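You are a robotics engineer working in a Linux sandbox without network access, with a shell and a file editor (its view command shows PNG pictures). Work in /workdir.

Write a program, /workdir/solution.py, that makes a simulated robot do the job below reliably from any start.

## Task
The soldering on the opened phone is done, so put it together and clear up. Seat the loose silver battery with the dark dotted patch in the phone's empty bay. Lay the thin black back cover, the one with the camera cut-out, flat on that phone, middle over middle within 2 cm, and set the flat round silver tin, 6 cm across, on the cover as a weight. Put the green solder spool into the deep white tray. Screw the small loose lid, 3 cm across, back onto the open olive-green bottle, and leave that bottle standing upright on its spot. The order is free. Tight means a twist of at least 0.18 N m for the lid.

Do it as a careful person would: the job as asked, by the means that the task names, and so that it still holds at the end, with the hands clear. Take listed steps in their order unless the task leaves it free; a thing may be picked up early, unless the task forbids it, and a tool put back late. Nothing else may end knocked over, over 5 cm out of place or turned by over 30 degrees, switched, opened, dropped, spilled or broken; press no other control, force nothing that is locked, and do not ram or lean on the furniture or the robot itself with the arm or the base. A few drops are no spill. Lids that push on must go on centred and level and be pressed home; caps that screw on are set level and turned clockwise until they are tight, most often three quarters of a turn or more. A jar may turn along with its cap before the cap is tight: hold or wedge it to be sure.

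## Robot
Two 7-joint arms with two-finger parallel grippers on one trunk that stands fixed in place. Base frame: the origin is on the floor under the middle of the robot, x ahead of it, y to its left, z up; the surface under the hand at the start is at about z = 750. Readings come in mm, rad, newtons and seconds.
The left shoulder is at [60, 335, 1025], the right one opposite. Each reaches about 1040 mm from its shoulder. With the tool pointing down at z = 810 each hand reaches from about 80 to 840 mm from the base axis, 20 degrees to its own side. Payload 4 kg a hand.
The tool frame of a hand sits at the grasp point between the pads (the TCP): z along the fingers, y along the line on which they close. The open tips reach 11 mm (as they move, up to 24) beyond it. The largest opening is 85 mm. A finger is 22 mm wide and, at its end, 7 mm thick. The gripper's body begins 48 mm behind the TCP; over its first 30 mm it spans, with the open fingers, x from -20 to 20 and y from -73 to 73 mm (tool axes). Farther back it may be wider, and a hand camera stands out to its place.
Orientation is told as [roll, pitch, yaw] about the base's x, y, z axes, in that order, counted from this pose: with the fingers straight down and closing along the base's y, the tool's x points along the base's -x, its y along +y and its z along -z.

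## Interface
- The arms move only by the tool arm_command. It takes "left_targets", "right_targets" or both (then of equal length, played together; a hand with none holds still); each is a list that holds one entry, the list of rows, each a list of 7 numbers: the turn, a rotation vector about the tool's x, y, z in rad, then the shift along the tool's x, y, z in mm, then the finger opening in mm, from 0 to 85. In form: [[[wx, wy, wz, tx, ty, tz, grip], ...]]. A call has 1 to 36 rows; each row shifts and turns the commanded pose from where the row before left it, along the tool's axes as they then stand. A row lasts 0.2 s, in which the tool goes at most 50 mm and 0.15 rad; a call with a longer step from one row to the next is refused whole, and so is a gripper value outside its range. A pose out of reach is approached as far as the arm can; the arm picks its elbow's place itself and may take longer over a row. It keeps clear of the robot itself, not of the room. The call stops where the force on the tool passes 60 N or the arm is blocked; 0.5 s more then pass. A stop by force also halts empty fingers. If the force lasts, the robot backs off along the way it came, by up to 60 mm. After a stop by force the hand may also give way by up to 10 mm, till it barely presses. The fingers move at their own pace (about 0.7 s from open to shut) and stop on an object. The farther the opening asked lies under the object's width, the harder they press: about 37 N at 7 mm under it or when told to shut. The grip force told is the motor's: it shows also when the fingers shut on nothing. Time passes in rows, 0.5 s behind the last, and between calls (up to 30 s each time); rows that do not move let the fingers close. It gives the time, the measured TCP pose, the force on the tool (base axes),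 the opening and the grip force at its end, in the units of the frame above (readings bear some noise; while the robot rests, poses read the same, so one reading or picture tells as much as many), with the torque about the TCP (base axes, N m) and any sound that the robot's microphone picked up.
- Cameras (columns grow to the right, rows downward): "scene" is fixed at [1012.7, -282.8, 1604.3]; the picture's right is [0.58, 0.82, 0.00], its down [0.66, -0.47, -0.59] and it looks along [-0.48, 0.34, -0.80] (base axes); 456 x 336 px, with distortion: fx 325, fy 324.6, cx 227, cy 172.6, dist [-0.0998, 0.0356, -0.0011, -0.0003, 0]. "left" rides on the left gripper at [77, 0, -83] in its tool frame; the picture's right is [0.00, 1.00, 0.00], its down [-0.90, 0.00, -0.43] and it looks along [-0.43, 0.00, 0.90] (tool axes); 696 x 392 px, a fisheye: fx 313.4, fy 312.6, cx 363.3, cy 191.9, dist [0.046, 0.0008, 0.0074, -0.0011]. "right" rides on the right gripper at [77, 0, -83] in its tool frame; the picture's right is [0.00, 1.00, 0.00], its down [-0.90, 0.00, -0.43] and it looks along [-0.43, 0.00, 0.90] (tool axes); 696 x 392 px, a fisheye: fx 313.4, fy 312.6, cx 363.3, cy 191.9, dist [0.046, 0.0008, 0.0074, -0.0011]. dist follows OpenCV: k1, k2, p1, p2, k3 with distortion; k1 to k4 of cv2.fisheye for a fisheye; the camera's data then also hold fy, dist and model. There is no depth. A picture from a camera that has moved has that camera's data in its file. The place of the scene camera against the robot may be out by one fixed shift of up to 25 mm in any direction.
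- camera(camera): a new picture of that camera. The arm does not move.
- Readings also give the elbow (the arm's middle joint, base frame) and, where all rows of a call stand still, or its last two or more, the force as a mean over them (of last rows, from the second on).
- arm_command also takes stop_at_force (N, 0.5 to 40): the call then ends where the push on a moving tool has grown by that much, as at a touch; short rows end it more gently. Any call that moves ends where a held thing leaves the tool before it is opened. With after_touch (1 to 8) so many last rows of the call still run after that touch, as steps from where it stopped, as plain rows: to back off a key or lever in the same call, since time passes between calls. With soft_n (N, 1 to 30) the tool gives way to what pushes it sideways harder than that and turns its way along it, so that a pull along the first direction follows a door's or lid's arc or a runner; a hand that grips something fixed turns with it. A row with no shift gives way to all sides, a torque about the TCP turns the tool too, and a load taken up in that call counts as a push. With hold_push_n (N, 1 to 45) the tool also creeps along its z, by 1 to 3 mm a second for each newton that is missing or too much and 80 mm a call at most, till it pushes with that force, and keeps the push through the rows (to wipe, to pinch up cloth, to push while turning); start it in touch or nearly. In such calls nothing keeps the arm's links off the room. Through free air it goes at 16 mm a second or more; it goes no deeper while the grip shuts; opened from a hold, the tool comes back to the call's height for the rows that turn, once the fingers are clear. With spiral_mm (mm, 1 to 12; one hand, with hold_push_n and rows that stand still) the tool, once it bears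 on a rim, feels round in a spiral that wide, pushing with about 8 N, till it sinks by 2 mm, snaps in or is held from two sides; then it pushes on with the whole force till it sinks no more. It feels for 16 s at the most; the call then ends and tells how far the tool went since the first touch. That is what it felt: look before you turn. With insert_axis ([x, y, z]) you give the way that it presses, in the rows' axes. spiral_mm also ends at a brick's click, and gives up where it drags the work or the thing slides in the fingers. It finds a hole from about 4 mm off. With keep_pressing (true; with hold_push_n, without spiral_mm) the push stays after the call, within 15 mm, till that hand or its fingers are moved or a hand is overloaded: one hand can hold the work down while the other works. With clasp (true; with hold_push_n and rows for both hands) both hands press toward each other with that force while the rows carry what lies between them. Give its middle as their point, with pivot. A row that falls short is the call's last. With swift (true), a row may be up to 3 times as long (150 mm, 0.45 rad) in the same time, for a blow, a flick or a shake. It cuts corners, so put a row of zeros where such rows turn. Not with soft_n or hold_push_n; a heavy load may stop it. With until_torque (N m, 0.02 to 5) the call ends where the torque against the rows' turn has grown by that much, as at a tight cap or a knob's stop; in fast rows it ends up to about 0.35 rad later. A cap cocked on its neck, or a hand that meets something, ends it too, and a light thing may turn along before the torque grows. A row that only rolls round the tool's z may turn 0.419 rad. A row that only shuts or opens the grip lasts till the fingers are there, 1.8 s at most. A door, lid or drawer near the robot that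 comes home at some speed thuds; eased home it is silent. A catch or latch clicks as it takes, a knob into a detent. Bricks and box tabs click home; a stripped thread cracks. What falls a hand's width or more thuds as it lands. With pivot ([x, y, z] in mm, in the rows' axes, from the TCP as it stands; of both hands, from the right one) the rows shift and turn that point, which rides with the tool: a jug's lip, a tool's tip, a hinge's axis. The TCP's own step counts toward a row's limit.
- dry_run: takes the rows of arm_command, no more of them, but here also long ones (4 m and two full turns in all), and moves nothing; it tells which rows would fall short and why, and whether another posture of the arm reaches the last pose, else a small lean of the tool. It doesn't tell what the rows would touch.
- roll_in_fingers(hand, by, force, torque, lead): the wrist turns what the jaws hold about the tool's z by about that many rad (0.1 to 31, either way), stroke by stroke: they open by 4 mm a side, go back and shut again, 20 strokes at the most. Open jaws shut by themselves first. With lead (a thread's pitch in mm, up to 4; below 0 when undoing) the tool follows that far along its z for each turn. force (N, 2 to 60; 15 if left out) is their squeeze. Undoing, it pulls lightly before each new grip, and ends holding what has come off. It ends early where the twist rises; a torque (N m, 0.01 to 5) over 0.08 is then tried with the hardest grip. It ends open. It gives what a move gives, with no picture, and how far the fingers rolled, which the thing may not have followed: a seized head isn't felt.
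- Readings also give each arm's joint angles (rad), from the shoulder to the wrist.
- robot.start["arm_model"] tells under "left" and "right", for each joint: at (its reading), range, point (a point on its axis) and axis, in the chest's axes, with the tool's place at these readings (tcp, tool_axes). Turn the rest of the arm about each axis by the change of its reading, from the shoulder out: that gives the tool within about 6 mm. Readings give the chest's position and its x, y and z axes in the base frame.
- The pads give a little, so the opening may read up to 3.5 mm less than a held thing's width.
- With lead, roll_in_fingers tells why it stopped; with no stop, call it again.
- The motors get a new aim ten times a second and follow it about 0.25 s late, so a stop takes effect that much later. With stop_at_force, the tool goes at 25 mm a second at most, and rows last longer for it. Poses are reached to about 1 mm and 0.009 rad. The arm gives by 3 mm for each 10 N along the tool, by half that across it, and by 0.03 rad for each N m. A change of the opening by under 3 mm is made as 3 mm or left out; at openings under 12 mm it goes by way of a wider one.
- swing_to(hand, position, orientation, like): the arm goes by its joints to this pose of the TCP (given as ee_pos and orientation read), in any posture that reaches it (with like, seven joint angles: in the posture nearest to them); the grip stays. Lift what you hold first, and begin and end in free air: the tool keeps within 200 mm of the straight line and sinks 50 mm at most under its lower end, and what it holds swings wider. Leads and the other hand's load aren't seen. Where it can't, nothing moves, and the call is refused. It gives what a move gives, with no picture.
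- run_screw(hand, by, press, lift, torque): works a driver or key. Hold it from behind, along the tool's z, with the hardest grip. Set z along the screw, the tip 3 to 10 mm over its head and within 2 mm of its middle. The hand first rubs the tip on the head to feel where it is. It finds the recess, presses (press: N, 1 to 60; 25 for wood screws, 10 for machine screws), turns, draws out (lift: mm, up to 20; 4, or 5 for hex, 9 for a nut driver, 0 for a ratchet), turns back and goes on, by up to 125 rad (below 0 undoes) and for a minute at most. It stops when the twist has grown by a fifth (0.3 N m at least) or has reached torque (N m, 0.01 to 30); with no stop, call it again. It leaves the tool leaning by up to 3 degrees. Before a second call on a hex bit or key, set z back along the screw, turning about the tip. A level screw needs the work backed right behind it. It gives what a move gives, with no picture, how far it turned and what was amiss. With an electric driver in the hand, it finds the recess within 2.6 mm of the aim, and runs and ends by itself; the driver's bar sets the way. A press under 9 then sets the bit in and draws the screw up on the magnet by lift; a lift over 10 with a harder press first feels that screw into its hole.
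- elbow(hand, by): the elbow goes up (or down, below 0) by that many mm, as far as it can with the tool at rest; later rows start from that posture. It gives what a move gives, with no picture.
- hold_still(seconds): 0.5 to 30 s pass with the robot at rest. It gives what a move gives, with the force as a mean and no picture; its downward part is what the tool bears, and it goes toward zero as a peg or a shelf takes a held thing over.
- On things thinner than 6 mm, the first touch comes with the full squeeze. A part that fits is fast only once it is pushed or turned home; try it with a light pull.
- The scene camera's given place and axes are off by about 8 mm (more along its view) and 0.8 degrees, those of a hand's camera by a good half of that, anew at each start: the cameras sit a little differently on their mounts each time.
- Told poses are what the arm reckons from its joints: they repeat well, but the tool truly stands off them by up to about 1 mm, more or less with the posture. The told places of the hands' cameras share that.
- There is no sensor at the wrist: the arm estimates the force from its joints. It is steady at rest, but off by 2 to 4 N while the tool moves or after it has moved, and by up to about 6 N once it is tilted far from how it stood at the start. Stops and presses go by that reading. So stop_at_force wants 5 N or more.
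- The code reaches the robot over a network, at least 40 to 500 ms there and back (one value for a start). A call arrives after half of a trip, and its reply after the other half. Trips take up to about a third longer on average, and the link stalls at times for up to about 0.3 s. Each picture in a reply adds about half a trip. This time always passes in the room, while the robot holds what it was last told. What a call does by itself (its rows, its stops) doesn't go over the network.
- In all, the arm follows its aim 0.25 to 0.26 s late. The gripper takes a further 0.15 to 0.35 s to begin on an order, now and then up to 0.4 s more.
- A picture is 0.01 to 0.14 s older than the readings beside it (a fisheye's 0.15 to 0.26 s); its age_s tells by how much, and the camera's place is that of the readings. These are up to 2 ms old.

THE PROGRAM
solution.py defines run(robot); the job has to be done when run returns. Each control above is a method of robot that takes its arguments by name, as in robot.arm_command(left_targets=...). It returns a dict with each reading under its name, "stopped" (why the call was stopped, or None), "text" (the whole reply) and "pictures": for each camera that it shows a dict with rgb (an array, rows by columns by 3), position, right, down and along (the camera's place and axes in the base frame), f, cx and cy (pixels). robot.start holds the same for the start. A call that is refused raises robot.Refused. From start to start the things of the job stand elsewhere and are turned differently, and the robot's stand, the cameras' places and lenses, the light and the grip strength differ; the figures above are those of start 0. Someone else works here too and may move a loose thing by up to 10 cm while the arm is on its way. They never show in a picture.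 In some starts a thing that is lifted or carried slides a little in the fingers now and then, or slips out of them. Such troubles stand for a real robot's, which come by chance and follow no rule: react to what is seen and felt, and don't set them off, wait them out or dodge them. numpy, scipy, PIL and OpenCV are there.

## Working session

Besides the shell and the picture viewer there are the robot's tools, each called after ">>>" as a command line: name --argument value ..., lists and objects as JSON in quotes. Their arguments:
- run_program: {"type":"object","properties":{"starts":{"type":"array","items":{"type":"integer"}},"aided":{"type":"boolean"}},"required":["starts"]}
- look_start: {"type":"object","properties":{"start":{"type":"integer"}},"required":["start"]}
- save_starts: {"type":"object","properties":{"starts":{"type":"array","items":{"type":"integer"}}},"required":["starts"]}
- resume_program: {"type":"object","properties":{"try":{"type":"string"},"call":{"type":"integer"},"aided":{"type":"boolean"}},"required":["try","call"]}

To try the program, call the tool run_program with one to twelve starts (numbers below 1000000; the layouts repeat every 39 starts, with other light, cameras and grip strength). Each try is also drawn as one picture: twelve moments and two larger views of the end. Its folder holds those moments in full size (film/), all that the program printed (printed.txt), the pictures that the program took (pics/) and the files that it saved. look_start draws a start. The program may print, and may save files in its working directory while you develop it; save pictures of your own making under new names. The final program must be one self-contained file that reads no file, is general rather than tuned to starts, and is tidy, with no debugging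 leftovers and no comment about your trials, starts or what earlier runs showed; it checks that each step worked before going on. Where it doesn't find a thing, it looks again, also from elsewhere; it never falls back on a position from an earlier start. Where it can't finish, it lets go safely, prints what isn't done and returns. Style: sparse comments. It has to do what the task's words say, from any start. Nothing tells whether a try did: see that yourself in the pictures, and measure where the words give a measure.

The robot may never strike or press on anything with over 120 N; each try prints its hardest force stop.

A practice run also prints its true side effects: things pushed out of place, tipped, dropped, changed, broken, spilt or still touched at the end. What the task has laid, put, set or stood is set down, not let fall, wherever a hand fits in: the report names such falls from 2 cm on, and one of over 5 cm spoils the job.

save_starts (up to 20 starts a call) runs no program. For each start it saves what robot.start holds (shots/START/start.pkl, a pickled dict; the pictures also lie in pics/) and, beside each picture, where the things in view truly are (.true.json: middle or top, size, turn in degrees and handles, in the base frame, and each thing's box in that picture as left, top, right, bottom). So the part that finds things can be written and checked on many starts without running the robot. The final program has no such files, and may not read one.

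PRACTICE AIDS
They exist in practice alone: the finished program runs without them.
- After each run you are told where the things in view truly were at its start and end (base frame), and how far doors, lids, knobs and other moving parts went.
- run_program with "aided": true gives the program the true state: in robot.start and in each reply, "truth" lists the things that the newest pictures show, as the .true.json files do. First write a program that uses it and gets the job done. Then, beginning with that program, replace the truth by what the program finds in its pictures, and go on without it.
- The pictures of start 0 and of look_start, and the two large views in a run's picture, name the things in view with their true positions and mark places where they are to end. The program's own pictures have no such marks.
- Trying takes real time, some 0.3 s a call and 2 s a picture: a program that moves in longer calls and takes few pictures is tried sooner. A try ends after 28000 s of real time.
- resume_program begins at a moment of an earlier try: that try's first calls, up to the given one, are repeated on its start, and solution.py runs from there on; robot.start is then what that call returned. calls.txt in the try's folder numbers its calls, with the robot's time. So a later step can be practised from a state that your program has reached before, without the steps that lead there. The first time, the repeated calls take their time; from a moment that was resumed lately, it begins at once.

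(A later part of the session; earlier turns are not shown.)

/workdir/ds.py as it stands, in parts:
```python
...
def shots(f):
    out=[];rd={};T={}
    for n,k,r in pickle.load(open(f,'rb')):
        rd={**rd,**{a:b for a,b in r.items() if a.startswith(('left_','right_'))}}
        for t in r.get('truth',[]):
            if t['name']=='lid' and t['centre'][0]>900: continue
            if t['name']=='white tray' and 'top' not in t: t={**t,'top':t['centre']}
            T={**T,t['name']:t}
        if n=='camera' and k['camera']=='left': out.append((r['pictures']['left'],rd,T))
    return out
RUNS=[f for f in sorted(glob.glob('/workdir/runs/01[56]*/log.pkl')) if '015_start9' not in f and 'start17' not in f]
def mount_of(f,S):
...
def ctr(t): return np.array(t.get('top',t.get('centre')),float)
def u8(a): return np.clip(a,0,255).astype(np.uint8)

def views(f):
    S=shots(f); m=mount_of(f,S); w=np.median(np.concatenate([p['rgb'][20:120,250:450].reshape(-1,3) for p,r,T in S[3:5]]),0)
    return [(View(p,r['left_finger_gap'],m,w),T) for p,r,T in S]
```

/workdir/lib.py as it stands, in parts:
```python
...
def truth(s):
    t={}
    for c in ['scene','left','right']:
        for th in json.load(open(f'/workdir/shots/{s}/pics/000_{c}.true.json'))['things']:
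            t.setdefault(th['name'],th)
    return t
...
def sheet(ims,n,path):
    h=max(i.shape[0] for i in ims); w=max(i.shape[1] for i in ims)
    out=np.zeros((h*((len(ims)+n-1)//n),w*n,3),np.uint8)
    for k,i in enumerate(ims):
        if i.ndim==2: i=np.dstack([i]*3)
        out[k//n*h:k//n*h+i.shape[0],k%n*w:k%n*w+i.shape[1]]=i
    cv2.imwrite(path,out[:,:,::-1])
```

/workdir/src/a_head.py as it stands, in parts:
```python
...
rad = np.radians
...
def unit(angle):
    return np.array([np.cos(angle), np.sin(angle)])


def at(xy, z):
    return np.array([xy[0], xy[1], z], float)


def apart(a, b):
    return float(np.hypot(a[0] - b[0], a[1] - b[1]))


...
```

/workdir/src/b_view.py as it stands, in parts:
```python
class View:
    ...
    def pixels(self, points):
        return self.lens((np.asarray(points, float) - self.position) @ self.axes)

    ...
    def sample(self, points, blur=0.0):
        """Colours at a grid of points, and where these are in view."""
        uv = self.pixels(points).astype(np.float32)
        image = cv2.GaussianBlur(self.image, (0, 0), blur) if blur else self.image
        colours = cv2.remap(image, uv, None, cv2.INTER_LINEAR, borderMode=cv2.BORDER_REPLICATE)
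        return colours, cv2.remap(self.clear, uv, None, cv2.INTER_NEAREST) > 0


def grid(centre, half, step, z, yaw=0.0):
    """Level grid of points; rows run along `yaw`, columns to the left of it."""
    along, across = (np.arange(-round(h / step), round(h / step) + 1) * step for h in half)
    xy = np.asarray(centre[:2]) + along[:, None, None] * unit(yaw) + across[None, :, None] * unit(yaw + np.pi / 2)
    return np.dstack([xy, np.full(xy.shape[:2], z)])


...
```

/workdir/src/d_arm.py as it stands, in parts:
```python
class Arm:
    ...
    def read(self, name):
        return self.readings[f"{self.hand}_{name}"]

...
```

```bash
cd /workdir; cat lib.py; python -c "
from ds import *
V=views(RUNS[2])
T=V[-1][1]
for k,t in T.items(): print(k,{a:b for a,b in t.items() if a not in ('name','box')})
" | cut -c1-220; ls shots | wc -l; ls runs
```

```text
import pickle,json,cv2,numpy as np
def load(s): return pickle.load(open(f'/workdir/shots/{s}/start.pkl','rb'))
def truth(s):
    t={}
    for c in ['scene','left','right']:
        for th in json.load(open(f'/workdir/shots/{s}/pics/000_{c}.true.json'))['things']:
            t.setdefault(th['name'],th)
    return t
def project(p,P):
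    P=np.asarray(P,float); d=P-np.asarray(p['position'])
    x=d@np.asarray(p['right']); y=d@np.asarray(p['down']); z=d@np.asarray(p['along'])
    k=p['dist']
    if p['model']=='fisheye':
        r=np.hypot(x,y)+1e-9; th=np.arctan2(r,z); t2=th*th
        td=th*(1+t2*(k[0]+t2*(k[1]+t2*(k[2]+t2*k[3]))))
        u=x/r*td; v=y/r*td
    else:
        x=x/z;y=y/z;r2=x*x+y*y; g=1+r2*(k[0]+r2*(k[1]+r2*k[4]))
        u=x*g+2*k[2]*x*y+k[3]*(r2+2*x*x); v=y*g+k[2]*(r2+2*y*y)+2*k[3]*x*y
    return np.stack([p['f']*u+p['cx'],p['fy']*v+p['cy']],-1)
def ortho(p,x0,x1,y0,y1,z,res=1.0):
    xs=np.arange(x0,x1,res); ys=np.arange(y0,y1,res)
    X,Y=np.meshgrid(xs,ys,indexing='ij')
    uv=project(p,np.stack([X,Y,np.full_like(X,z)],-1)).astype(np.float32)
    return cv2.remap(p['rgb'],uv[...,0],uv[...,1],cv2.INTER_CUBIC)
def loadpic(png):
    p=json.load(open(png[:-4]+'.json')); p['rgb']=cv2.imread(png)[:,:,::-1].copy(); return p
def sheet(ims,n,path):
    h=max(i.shape[0] for i in ims); w=max(i.shape[1] for i in ims)
    out=np.zeros((h*((len(ims)+n-1)//n),w*n,3),np.uint8)
    for k,i in enumerate(ims):
        if i.ndim==2: i=np.dstack([i]*3)
        out[k//n*h:k//n*h+i.shape[0],k%n*w:k%n*w+i.shape[1]]=i
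    cv2.imwrite(path,out[:,:,::-1])
phone battery {'centre': [550.0, 180.0, 754.0], 'size': [89.0, 65.0, 4.0], 'yaw': -90.0, 'tilt': 0, 'foot_top_z': [752.0, 756.0]}
phone battery bay {'top': [374.0, -105.0, 755.0], 'size': [90.0, 67.0], 'yaw': -90.0}
back cover {'centre': [500.0, 3.0, 765.0], 'size': [161.0, 74.0, 4.0], 'yaw': -85.0, 'tilt': 0, 'foot_top_z': [763.0, 767.0]}
opened phone {'centre': [374.0, -87.0, 756.0], 'size': [161.0, 74.0, 7.0], 'yaw': -90.0, 'tilt': 0, 'foot_top_z': [752.0, 760.0]}
alcohol pad tin {'centre': [710.0, -72.0, 757.0], 'size': [60.0, 60.0, 15.0], 'yaw': -99.0, 'tilt': 0, 'foot_top_z': [750.0, 765.0]}
solder spool {'centre': [463.0, 143.0, 765.0], 'size': [50.0, 50.0, 26.0], 'yaw': 2.0, 'tilt': 0, 'foot_top_z': [752.0, 778.0]}
white tray {'top': [696.0, -236.0, 753.0], 'size': [200.0, 112.0], 'yaw': 85.0}
flux bottle {'centre': [835.0, 64.0, 791.0], 'size': [52.0, 52.0, 83.0], 'yaw': -52.0, 'tilt': 0, 'foot_top_z': [750.0, 833.0]}
gooseneck lamp {'centre': [461.0, -381.0, 947.0], 'size': [68.0, 74.0, 362.0], 'yaw': -90.0, 'tilt': 0, 'foot_top_z': [766.0, 1129.0]}
fan rotor {'centre': [493.0, -308.0, 782.0], 'moves': 'turns', 'axis': [0.0, 0.0, 1.0], 'pivot': [493.0, -308.0, 756.0], 'now': 0.0, 'shut_open': [0.0, 360.0]}
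lamp switch {'centre': [484.0, -381.0, 800.0], 'moves': 'slides', 'axis': [0.0, -1.0, 0.0], 'now': -0.0, 'shut_open': [0.0, 6.0]}
small cooling fan {'centre': [501.0, -307.0, 770.0], 'size': [56.0, 72.0, 35.0], 'yaw': -91.0, 'tilt': 0, 'foot_top_z': [752.0, 788.0]}
cap of the white glue tube {'centre': [552.0, -278.0, 767.0], 'size': [14.0, 12.0, 27.0], 'yaw': -150.0, 'tilt': 86, 'foot_top_z': [759.0, 776.0]}
screwdriver swivel cap {'centre': [421.0, -294.0, 760.0], 'moves': 'turns', 'axis': [0.19, -0.98, -0.03], 'pivot': [421.0, -294.0, 760.0], 'now': -7.6, 'shut_open': [0.0, 360.0]}
precision screwdriver {'centre': [409.0, -233.0, 762.0], 'size': [8.0, 8.0, 114.0], 'yaw': 15.0, 'tilt': 91, 'foot_top_z': [755.0, 768.0]}
tweezers leg {'centre': [428.0, -225.0, 755.0], 'moves': 'turns', 'axis': [0.0, 0.01, -1.0], 'pivot': [454.0, -190.0, 756.0], 'now': -0.0, 'shut_open': [0.0, 4.0]}
mouse wheel {'centre': [404.0, 276.0, 777.0], 'moves': 'turns', 'axis': [0.0, -1.0, 0.0], 'pivot': [404.0, 276.0, 777.0], 'now': -0.0, 'shut_open': [0.0, 360.0]}
crumpled tissue {'centre': [504.0, -172.0, 763.0], 'corners': [[536.0, -168.0, 767.0], [521.0, -139.0, 765.0], [464.0, -180.0, 759.0], [497.0, -211.0, 760.0]], 'top_z': 776.0}
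secondary mouse button {'centre': [405.0, 259.0, 771.0], 'moves': 'turns', 'axis': [0.0, 1.0, 0.0], 'pivot': [383.0, 276.0, 787.0], 'now': -0.0, 'shut_open': [0.0, 2.0]}
primary mouse button {'centre': [406.0, 293.0, 771.0], 'moves': 'turns', 'axis': [0.0, 1.0, 0.0], 'pivot': [383.0, 276.0, 787.0], 'now': -0.0, 'shut_open': [0.0, 2.0]}
white glue tube {'centre': [553.0, -218.0, 763.0], 'size': [26.0, 39.0, 139.0], 'yaw': -150.0, 'tilt': 86, 'foot_top_z': [743.0, 783.0]}
mouse pad {'centre': [456.0, 215.0, 751.0], 'size': [227.0, 305.0, 2.0], 'yaw': -90.0, 'tilt': 0, 'foot_top_z': [750.0, 752.0]}
job sheet {'centre': [464.0, 290.0, 752.0], 'corners': [[543.0, 327.0, 752.0], [405.0, 355.0, 750.0], [385.0, 252.0, 752.0], [522.0, 224.0, 752.0]], 'top_z': 753.0, 'own_corners': [[405.0, 355.0, 750.0], [385.0, 252.0, 7
computer mouse {'centre': [376.0, 276.0, 771.0], 'size': [62.0, 108.0, 38.0], 'yaw': -91.0, 'tilt': 0, 'foot_top_z': [752.0, 790.0]}
connector bracket {'centre': [383.0, 154.0, 753.0], 'size': [12.0, 4.0, 2.0], 'yaw': -140.0, 'tilt': 0, 'foot_top_z': [752.0, 754.0]}
heating plate switch {'centre': [595.0, 420.0, 773.0], 'moves': 'slides', 'axis': [0.0, 0.0, 1.0], 'now': -0.0, 'shut_open': [0.0, 8.0]}
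phone case {'centre': [462.0, 6.0, 758.0], 'size': [168.0, 81.0, 11.0], 'yaw': -85.0, 'tilt': 180, 'foot_top_z': [752.0, 763.0]}
sim card holder {'centre': [448.0, 15.0, 755.0], 'size': [35.0, 16.0, 2.0], 'yaw': -85.0, 'tilt': 0, 'foot_top_z': [754.0, 756.0]}
holder jaw {'centre': [565.0, -17.0, 767.0], 'moves': 'slides', 'axis': [0.0, 1.0, 0.0], 'now': -0.0, 'shut_open': [0.0, 35.0]}
lid {'centre': [360.0, 50.0, 758.0], 'size': [32.0, 32.0, 11.0], 'yaw': -90.0, 'tilt': 0, 'foot_top_z': [752.0, 763.0]}
board holder {'centre': [565.0, 24.0, 764.0], 'size': [126.0, 86.0, 17.0], 'yaw': -90.0, 'tilt': 0, 'foot_top_z': [756.0, 773.0]}
sim card {'centre': [568.0, -54.0, 753.0], 'size': [12.0, 9.0, 1.0], 'yaw': -98.0, 'tilt': 0, 'foot_top_z': [752.0, 753.0]}
desolder wick reel {'centre': [592.0, 0.0, 766.0], 'size': [41.0, 41.0, 7.0], 'yaw': -80.0, 'tilt': 0, 'foot_top_z': [762.0, 769.0]}
silicone repair mat {'centre': [457.0, -127.0, 753.0], 'size': [454.0, 298.0, 6.0], 'yaw': -90.0, 'tilt': 0, 'foot_top_z': [750.0, 756.0]}
rosin pot {'centre': [579.0, -82.0, 758.0], 'size': [31.0, 31.0, 12.0], 'yaw': -90.0, 'tilt': 0, 'foot_top_z': [752.0, 764.0]}
cap of the black glue tube {'centre': [586.0, -159.0, 770.0], 'size': [14.0, 12.0, 27.0], 'yaw': 26.0, 'tilt': 85, 'foot_top_z': [761.0, 779.0]}
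black glue tube {'centre': [587.0, -219.0, 765.0], 'size': [26.0, 39.0, 139.0], 'yaw': 26.0, 'tilt': 85, 'foot_top_z': [743.0, 787.0]}
cleaning sponge {'centre': [750.0, 150.0, 761.0], 'corners': [[773.0, 125.0, 766.0], [763.0, 181.0, 764.0], [727.0, 175.0, 764.0], [737.0, 119.0, 766.0]], 'top_z': 772.0}
toothbrush {'centre': [755.0, 290.0, 758.0], 'size': [190.0, 15.0, 17.0], 'yaw': -86.0, 'tilt': 0, 'foot_top_z': [750.0, 767.0], 'handles': [[752.0, 328.0, 754.0]]}
alcohol bottle {'centre': [950.0, 50.0, 806.0], 'size': [52.0, 52.0, 113.0], 'yaw': -90.0, 'tilt': 0, 'foot_top_z': [750.0, 863.0]}
needle cap {'centre': [961.0, 197.0, 798.0], 'size': [53.0, 40.0, 49.0], 'yaw': -90.0, 'tilt': 0, 'foot_top_z': [773.0, 822.0]}
heating plate {'centre': [660.0, 500.0, 790.0], 'size': [200.0, 120.0, 80.0], 'yaw': -90.0, 'tilt': 0, 'foot_top_z': [750.0, 830.0]}
heat dial {'centre': [588.0, 470.0, 777.0], 'handles': [[585.0, 470.0, 777.0]], 'moves': 'turns', 'axis': [1.0, 0.0, 0.0], 'pivot': [600.0, 470.0, 777.0], 'now': 0.0, 'shut_open': [0.0, 180.0]}
needle bottle {'centre': [950.0, 180.0, 774.0], 'size': [31.0, 31.0, 49.0], 'yaw': -90.0, 'tilt': 0, 'foot_top_z': [750.0, 799.0]}
speaker plate screw {'centre': [377.0, -153.0, 759.0], 'moves': 'turns', 'axis': [0.0, 0.0, -1.0], 'pivot': [377.0, -153.0, 752.0], 'now': 0.0, 'shut_open': [0.0, 1080.0]}
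plate corner screw {'centre': [344.0, -159.0, 759.0], 'moves': 'turns', 'axis': [0.0, 0.0, -1.0], 'pivot': [344.0, -159.0, 752.0], 'now': 0.0, 'shut_open': [0.0, 1080.0]}
speaker corner screw {'centre': [403.0, -155.0, 759.0], 'moves': 'turns', 'axis': [0.0, 0.0, -1.0], 'pivot': [403.0, -155.0, 752.0], 'now': 0.0, 'shut_open': [0.0, 1080.0]}
opening pick {'centre': [451.0, -154.0, 753.0], 'size': [25.0, 30.0, 1.0], 'yaw': -123.0, 'tilt': 0, 'foot_top_z': [752.0, 753.0]}
tweezers {'centre': [420.0, -228.0, 755.0], 'size': [118.0, 5.0, 6.0], 'yaw': -130.0, 'tilt': 0, 'foot_top_z': [752.0, 758.0]}
test lead end {'centre': [651.0, -374.0, 754.0], 'size': [9.0, 37.0, 8.0], 'yaw': -90.0, 'tilt': 0, 'foot_top_z': [750.0, 758.0]}
eject pin {'centre': [850.0, -231.0, 753.0], 'size': [62.0, 7.0, 7.0], 'yaw': -90.0, 'tilt': 0, 'foot_top_z': [750.0, 757.0]}
power supply plug {'centre': [745.0, -425.0, 783.0], 'size': [34.0, 38.0, 43.0], 'yaw': -90.0, 'tilt': 0, 'foot_top_z': [761.0, 804.0]}
small plastic cup {'centre': [950.0, -50.0, 770.0], 'size': [42.0, 40.0, 40.0], 'yaw': -90.0, 'tilt': 0, 'foot_top_z': [750.0, 790.0]}
39
003_start0
004_start0
005_start5
006_start5
007_start21
008_start21
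009_start21
010_start21
011_start21
012_start21
013_start21
014_start21
015_start27
015_start6
015_start9
016_start17
016_start29
016_start40
016_start41
016_start43
016_start58
016_start62
016_start72
016_start77
016_start9
```

View /workdir/start0/pics/000_scene.png

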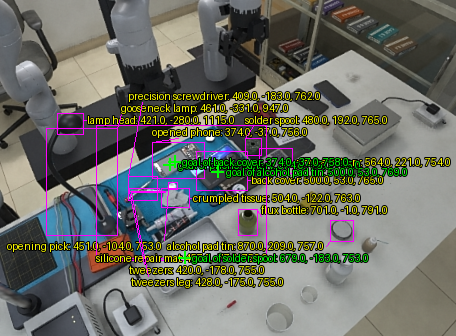

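```bash
cd /workdir; cat > t1.py <<'E'
from ds import *
V=views(RUNS[2])
ims=[u8(v.image*200) for v,T in V[:6]]
sheet(ims,2,'v/a.png')
ims=[u8(v.image*200) for v,T in V[6:]]
sheet(ims,2,'v/b.png')
E
python t1.py
```

```text
(no output)
```

View /workdir/v/a.png

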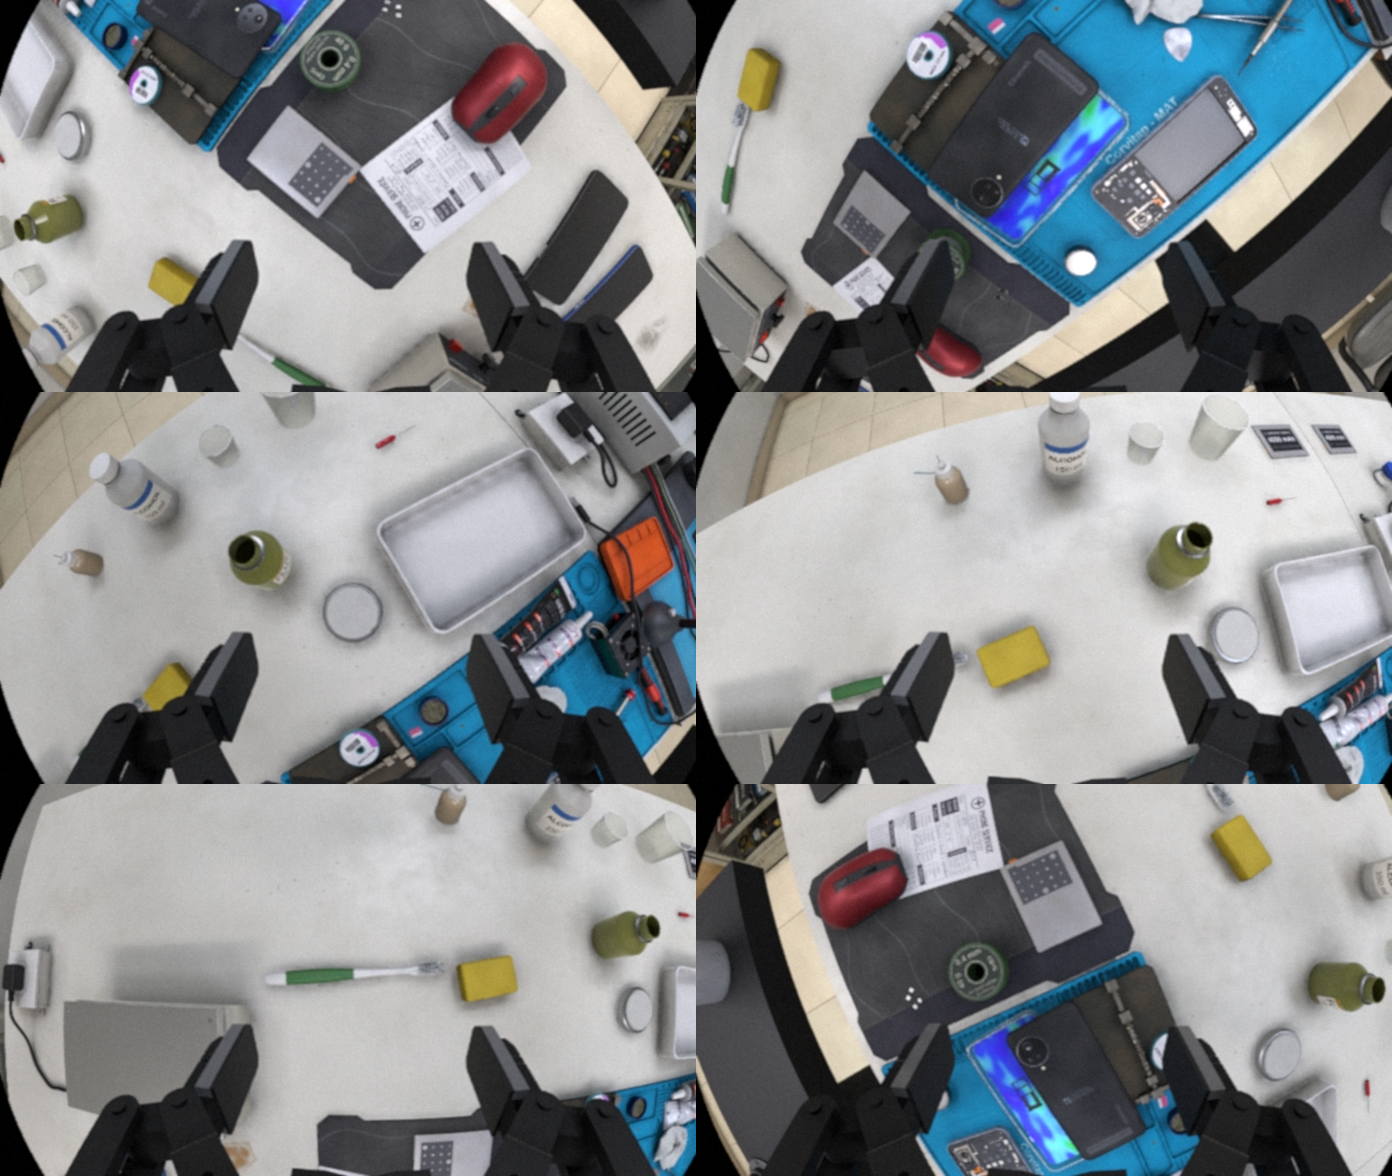

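View /workdir/v/b.png

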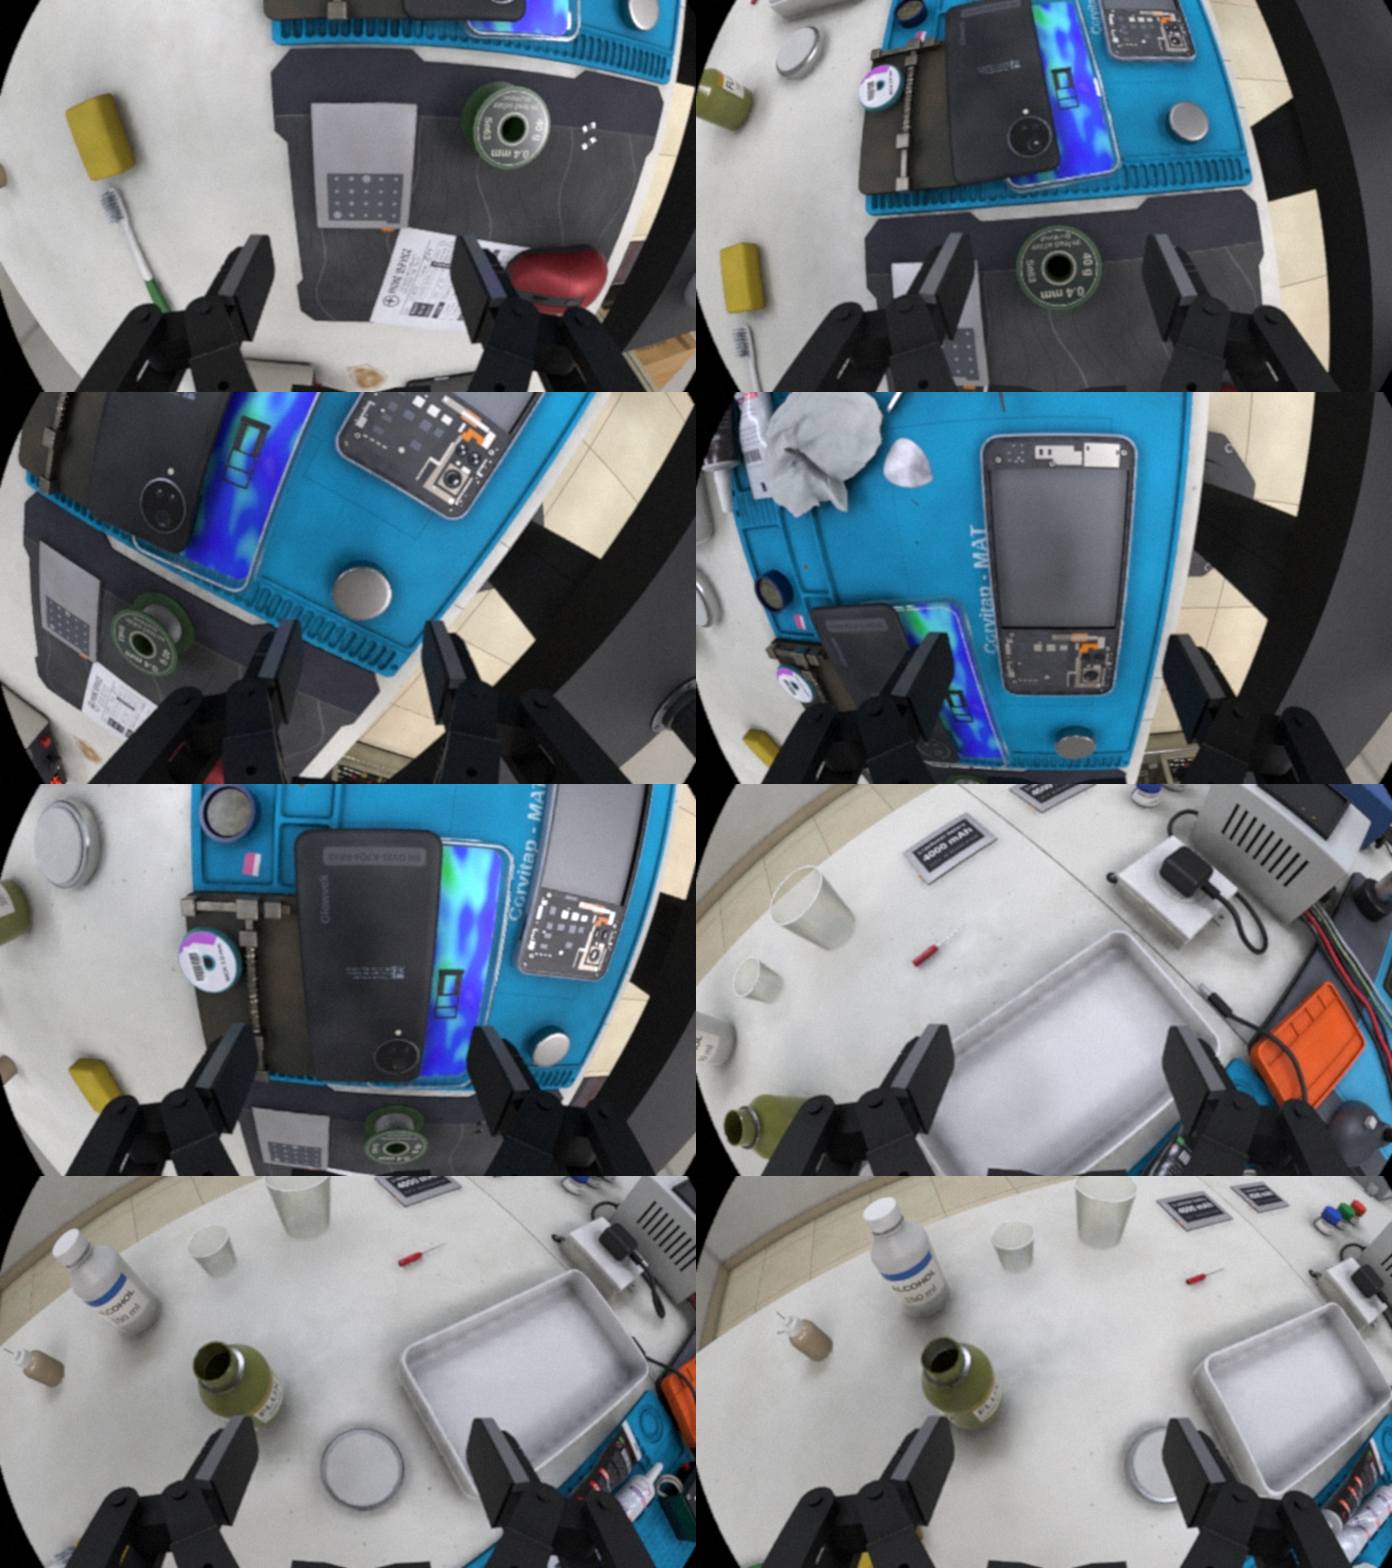

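```bash
cd /workdir; cat > t2.py <<'E'
from ds import *
import pickle
ims=[]
for f in RUNS[:8]:
    V=views(f)
    for name,z,idx,half in (('lid',763,(1,8),30),('solder spool',778,(0,7),38),('alcohol pad tin',765,(None,12),42),('flux bottle',833,(None,13),35)):
        for i in idx:
            if i is None:
                c=ctr(V[5][1][name])
                i=min((2,3,4),key=lambda j:np.linalg.norm(V[j][0].pixels(at(c,z))-[360,130]))
            if i>=len(V): ims.append(np.zeros((5,5,3),np.uint8)); continue
            v,T=V[i]; c=ctr(T[name])
            col,seen=v.sample(grid(c,(half,half),half/85,z))
            ims.append(u8(col*200))
sheet(ims,8,'v/a.png')
E
python t2.py
```

```text
Traceback (most recent call last):
  File "/workdir/t2.py", line 12, in <module>
    v,T=V[i]; c=ctr(T[name])
                    ~^^^^^^
KeyError: 'lid'
```

View /workdir/v/a.png

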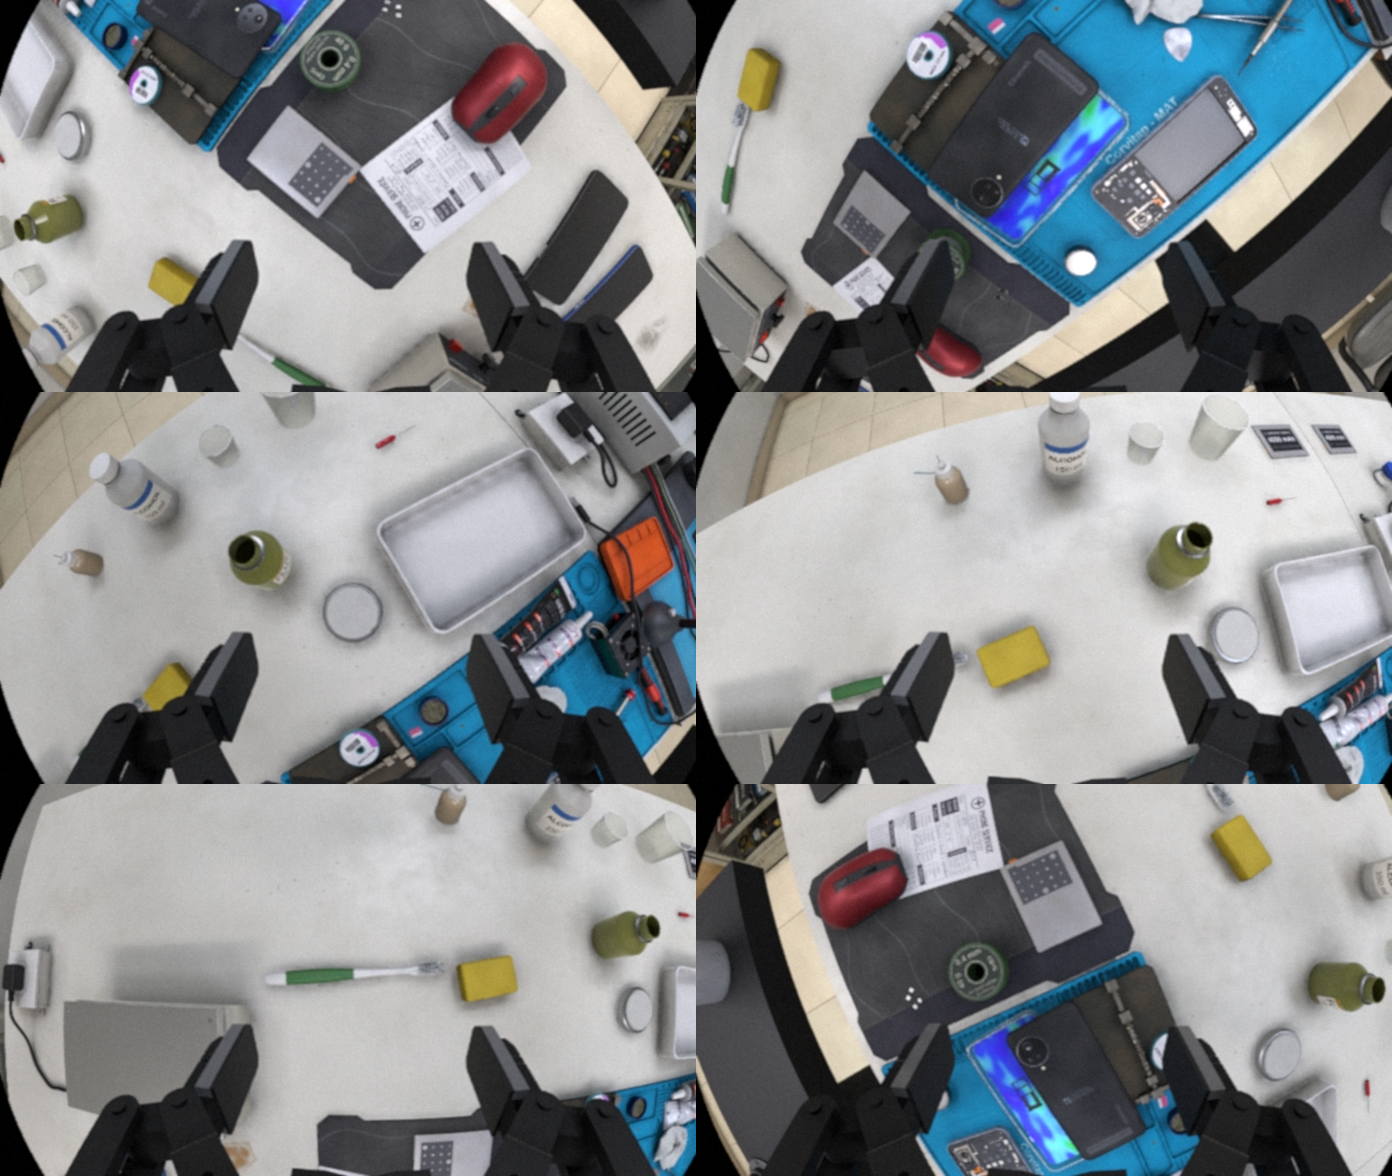

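```bash
cd /workdir; python -c "
from ds import *
for f in RUNS:
    S=shots(f); T=S[-1][2]
    print(f[14:28],len(S),[(k,t.get('centre')) for k,t in T.items() if 'lid' in k],['lid' in s[2] for s in S[:3]], T['opened phone']['centre'],T['opened phone']['yaw'],T['back cover']['centre'],T['back cover']['yaw'])
"; head -3 tab.txt | cut -c1-400
```

```text
015_start27/lo 14 [('lid', [460.0, 50.0, 758.0])] [True, True, True] [474.0, -86.0, 756.0] -90.0 [600.0, 4.0, 765.0] -85.0
015_start6/log 14 [('lid', [410.0, 150.0, 758.0])] [True, True, True] [390.0, 30.0, 757.0] 85.0 [550.0, 103.0, 765.0] -85.0
016_start29/lo 14 [('lid', [360.0, 50.0, 758.0])] [False, True, True] [374.0, -87.0, 756.0] -90.0 [500.0, 3.0, 765.0] -85.0
016_start40/lo 14 [('lid', [360.0, 100.0, 758.0])] [False, False, False] [374.0, -36.0, 756.0] -90.0 [500.0, 54.0, 765.0] -85.0
016_start41/lo 14 [('lid', [360.0, 150.0, 758.0])] [True, True, True] [374.0, 13.0, 756.0] -90.0 [500.0, 103.0, 765.0] -85.0
016_start43/lo 14 [('lid', [410.0, 150.0, 758.0])] [True, True, True] [424.0, 13.0, 756.0] -90.0 [550.0, 103.0, 765.0] -85.0
016_start58/lo 14 [('lid', [410.0, 100.0, 758.0])] [True, True, True] [424.0, -37.0, 756.0] -90.0 [550.0, 53.0, 765.0] -85.0
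016_start62/lo 14 [('lid', [360.0, 150.0, 758.0])] [False, False, False] [374.0, 13.0, 756.0] -90.0 [500.0, 103.0, 765.0] -85.0
016_start72/lo 14 [('lid', [410.0, 50.0, 758.0])] [True, True, True] [424.0, -87.0, 756.0] -90.0 [550.0, 3.0, 765.0] -85.0
016_start77/lo 14 [('lid', [410.0, 100.0, 758.0])] [True, True, True] [424.0, -37.0, 756.0] -90.0 [550.0, 53.0, 765.0] -85.0
016_start9/log 14 [('lid', [410.0, 50.0, 758.0])] [True, True, True] [424.0, -87.0, 756.0] -90.0 [550.0, 3.0, 765.0] -85.0
Counter({'phone battery': 39, 'phone battery bay': 39, 'back cover': 39, 'opened phone': 39, 'alcohol pad tin': 39, 'solder spool': 39, 'white tray': 39, 'flux bottle': 39, 'lamp head': 38, 'gooseneck lamp': 33, 'secondary mouse button': 26, 'primary mouse button': 25, 'precision screwdriver': 23, 'computer mouse': 19, 'mouse pad': 17, 'tweezers': 16, 'tweezers leg': 13, 'crumpled tissue': 12, 'fa
== phone battery
0 [564.0, 221.0, 754.0] [89.0, 65.0, 4.0] -90.0 0 [752.0, 756.0]
```

```bash
cd /workdir; python - <<'E'
import re
s=open('ds.py').read()
s=s.replace("    return out\nRUNS","    return [(p,r,{**T,**t}) for p,r,t in out]\nRUNS")
open('ds.py','w').write(s)
E
python t2.py
```

```text
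(no output)
```

View /workdir/v/a.png

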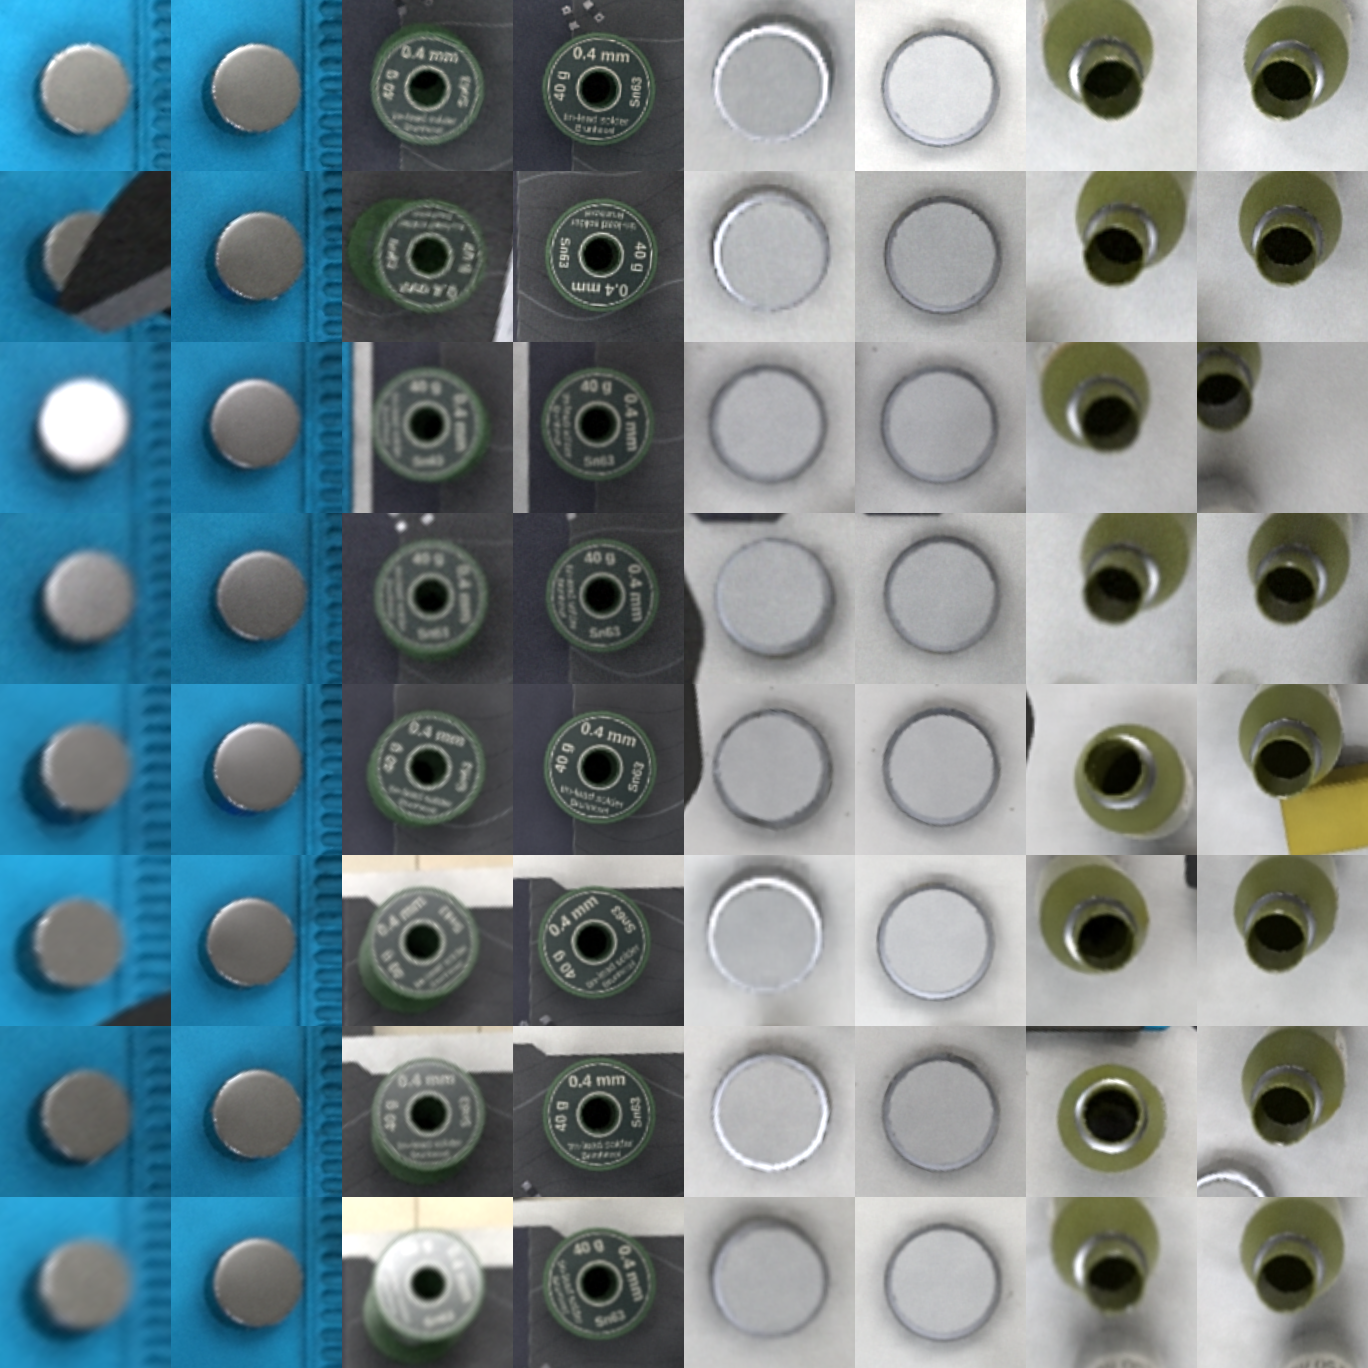

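```bash
cd /workdir; cat > t3.py <<'E'
from ds import *
from lib import truth
import json
T0=shots(RUNS[2])[-1][2]
print([ (k,t.get('centre'),t.get('size')) for k,t in T0.items() if ctr(t)[0]>860 and 'size' in t] if all('top' in t or 'centre' in t for t in T0.values()) else 'x')
fixed={k:(ctr(t)[:2]+[0,50],t['size']) for k,t in T0.items() if 'size' in t and 'centre' in t and (t['centre'][0]>900 or k in('computer mouse',))}
for s in sorted(map(int,os.listdir('shots'))):
    T=truth(s); off=np.round((ctr(T['back cover'])[:2]-[500,53])/50)*50
    tin,bot,sp,ba,tr=[ctr(T[k])[:2] for k in('alcohol pad tin','flux bottle','solder spool','phone battery','white tray')]
    def traygap(p):
        a=rad(T['white tray']['yaw']); d=p-tr; q=np.abs([d@unit(a),d@unit(a+np.pi/2)])-[105,61]; return np.linalg.norm(np.maximum(q,0))
    def nf(p):
        k=min(fixed,key=lambda k:apart(p,fixed[k][0]+off)); return '%s:%d'%(k[:7],apart(p,fixed[k][0]+off))
    print(s,off.astype(int),'tin',tin.astype(int),'bot',bot.astype(int),'t-b %d t-tray %d b-tray %d'%(apart(tin,bot),traygap(tin),traygap(bot)),nf(tin),nf(bot),'sp',sp.astype(int),nf(sp),'sp-ba %d ba-bot %d'%(apart(sp,ba),apart(ba,bot)))
ims=[]
for f in RUNS[:6]:
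    V=views(f)
    v,T=V[2]; t=T['white tray']; ims.append(u8(v.sample(grid(ctr(t),(125,85),0.75,782,rad(t['yaw'])))[0]*200))
for f in RUNS[:6]:
    V=views(f); T=V[-1][1]; row=[]
    for n,z in (('rosin pot',764),('desolder wick reel',769)):
        row.append(np.hstack([u8(V[i][0].sample(grid(ctr(T[n]),(28,28),0.5,z))[0]*200) for i in (1,10)]))
    ims.append(np.vstack(row))
sheet(ims,6,'v/a.png')
E
python t3.py
```

```text
[('alcohol bottle', [950.0, 50.0, 806.0], [52.0, 52.0, 113.0]), ('needle cap', [961.0, 197.0, 798.0], [53.0, 40.0, 49.0]), ('needle bottle', [950.0, 180.0, 774.0], [31.0, 31.0, 49.0]), ('small plastic cup', [950.0, -50.0, 770.0], [42.0, 40.0, 40.0])]
0 [0 0] tin [870 209] bot [701  -1] t-b 269 t-tray 315 b-tray 77 needle :82 small p:249 sp [480 192] compute:169 sp-ba 88 ba-bot 260
1 [0 0] tin [649 206] bot [843  47] t-b 250 t-tray 284 b-tray 161 compute:298 small p:116 sp [431 209] compute:129 sp-ba 108 ba-bot 347
2 [ 0 50] tin [687  53] bot [690 227] t-b 174 t-tray 120 b-tray 292 small p:263 needle :265 sp [447 255] compute:140 sp-ba 100 ba-bot 145
3 [50  0] tin [807 124] bot [876 247] t-b 141 t-tray 168 b-tray 305 alcohol:194 needle :125 sp [489 213] compute:129 sp-ba 112 ba-bot 276
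4 [50 50] tin [930 275] bot [796 153] t-b 181 t-tray 221 b-tray 87 needle :70 alcohol:204 sp [390 275] compute:107 sp-ba 210 ba-bot 233
5 [0 0] tin [832 115] bot [664 198] t-b 187 t-tray 222 b-tray 283 alcohol:118 needle :287 sp [439 211] compute:131 sp-ba 110 ba-bot 116
6 [50 50] tin [893 342] bot [875 223] t-b 120 t-tray 321 b-tray 204 needle :123 needle :137 sp [489 284] compute:111 sp-ba 114 ba-bot 277
7 [50 50] tin [820 100] bot [890 176] t-b 103 t-tray 131 b-tray 227 alcohol:186 alcohol:113 sp [384 277] compute:107 sp-ba 175 ba-bot 343
8 [50  0] tin [808  74] bot [746 178] t-b 121 t-tray 172 b-tray 285 alcohol:193 needle :259 sp [506 193] compute:155 sp-ba 101 ba-bot 154
9 [ 50 -50] tin [840 -54] bot [ 881 -132] t-b 88 t-tray 89 b-tray 91 small p:160 small p:144 sp [515 178] compute:132 sp-ba 85 ba-bot 419
10 [ 0 50] tin [881 291] bot [821  37] t-b 260 t-tray 351 b-tray 91 needle :69 small p:129 sp [432 290] compute:102 sp-ba 118 ba-bot 363
11 [50  0] tin [702 272] bot [917  42] t-b 314 t-tray 289 b-tray 109 compute:281 small p:93 sp [448 244] compute:84 sp-ba 161 ba-bot 356
12 [50  0] tin [874  85] bot [713 142] t-b 170 t-tray 108 b-tray 143 alcohol:126 alcohol:290 sp [505 198] compute:150 sp-ba 100 ba-bot 143
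13 [0 0] tin [775 119] bot [815 -63] t-b 186 t-tray 200 b-tray 76 alcohol:176 small p:148 sp [335 196] compute:136 sp-ba 217 ba-bot 395
14 [50  0] tin [934 207] bot [939  33] t-b 174 t-tray 319 b-tray 185 needle :69 small p:69 sp [522 218] compute:144 sp-ba 78 ba-bot 392
15 [50  0] tin [718 256] bot [712 151] t-b 105 t-tray 277 b-tray 176 needle :283 alcohol:292 sp [504 195] compute:152 sp-ba 102 ba-bot 137
16 [50  0] tin [788 -17] bot [923 -51] t-b 139 t-tray 61 b-tray 135 small p:212 small p:92 sp [510 191] compute:159 sp-ba 106 ba-bot 409
17 [50  0] tin [832   8] bot [744  72] t-b 108 t-tray 86 b-tray 132 small p:168 alcohol:257 sp [514 210] compute:145 sp-ba 88 ba-bot 213
18 [50  0] tin [925 255] bot [ 855 -108] t-b 369 t-tray 359 b-tray 65 needle :79 small p:180 sp [518 218] compute:141 sp-ba 82 ba-bot 423
19 [50  0] tin [809  68] bot [709 115] t-b 110 t-tray 93 b-tray 159 alcohol:193 alcohol:291 sp [393 237] compute:94 sp-ba 207 ba-bot 158
20 [50  0] tin [738 239] bot [767 108] t-b 134 t-tray 317 b-tray 186 needle :262 alcohol:233 sp [389 239] compute:94 sp-ba 211 ba-bot 206
21 [100   0] tin [893 -59] bot [959 107] t-b 178 t-tray 56 b-tray 219 small p:167 alcohol:91 sp [582 247] compute:132 sp-ba 80 ba-bot 321
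22 [0 0] tin [880 188] bot [660  70] t-b 249 t-tray 204 b-tray 89 needle :81 alcohol:291 sp [444 202] compute:141 sp-ba 131 ba-bot 159
23 [ 0 50] tin [848 361] bot [854 138] t-b 223 t-tray 342 b-tray 149 needle :129 alcohol:96 sp [336 277] compute:106 sp-ba 230 ba-bot 310
24 [100   0] tin [870  -9] bot [807  98] t-b 124 t-tray 81 b-tray 193 small p:180 alcohol:243 sp [552 222] compute:128 sp-ba 110 ba-bot 184
25 [100   0] tin [960 291] bot [762 195] t-b 220 t-tray 369 b-tray 245 needle :108 needle :290 sp [537 208] compute:132 sp-ba 115 ba-bot 117
26 [50 50] tin [708 339] bot [745  26] t-b 315 t-tray 367 b-tray 54 compute:284 small p:256 sp [393 268] compute:112 sp-ba 207 ba-bot 292
27 [100 -50] tin [934 200] bot [831 -38] t-b 259 t-tray 323 b-tray 80 needle :117 small p:219 sp [522 155] compute:129 sp-ba 112 ba-bot 287
28 [50  0] tin [699 284] bot [768  27] t-b 266 t-tray 362 b-tray 105 compute:276 small p:233 sp [496 245] compute:107 sp-ba 107 ba-bot 254
29 [  0 -50] tin [710 -72] bot [800 -27] t-b 100 t-tray 59 b-tray 114 small p:241 small p:151 sp [463 143] compute:158 sp-ba 94 ba-bot 324
30 [50 50] tin [870 278] bot [733 266] t-b 137 t-tray 229 b-tray 216 needle :130 needle :267 sp [489 289] compute:107 sp-ba 139 ba-bot 109
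31 [  0 -50] tin [824  31] bot [688 178] t-b 200 t-tray 154 b-tray 284 alcohol:127 needle :262 sp [435 179] compute:113 sp-ba 138 ba-bot 117
32 [50  0] tin [892 199] bot [776  27] t-b 207 t-tray 295 b-tray 105 needle :112 small p:225 sp [526 205] compute:156 sp-ba 78 ba-bot 268
33 [ 50 -50] tin [732 127] bot [716  44] t-b 84 t-tray 214 b-tray 130 needle :273 alcohol:284 sp [482 151] compute:136 sp-ba 121 ba-bot 178
34 [50  0] tin [838  85] bot [709 116] t-b 132 t-tray 107 b-tray 138 alcohol:162 alcohol:291 sp [391 218] compute:113 sp-ba 154 ba-bot 188
35 [50 50] tin [865 346] bot [712 191] t-b 217 t-tray 307 b-tray 146 needle :150 alcohol:290 sp [521 237] compute:168 sp-ba 89 ba-bot 143
36 [50  0] tin [747  10] bot [932  42] t-b 187 t-tray 88 b-tray 185 small p:253 small p:79 sp [493 230] compute:117 sp-ba 123 ba-bot 363
37 [50 50] tin [782  40] bot [913  22] t-b 132 t-tray 68 b-tray 132 small p:218 small p:91 sp [475 239] compute:145 sp-ba 98 ba-bot 416
38 [50  0] tin [737 338] bot [729 163] t-b 175 t-tray 337 b-tray 163 needle :284 alcohol:278 sp [419 236] compute:90 sp-ba 131 ba-bot 187
```

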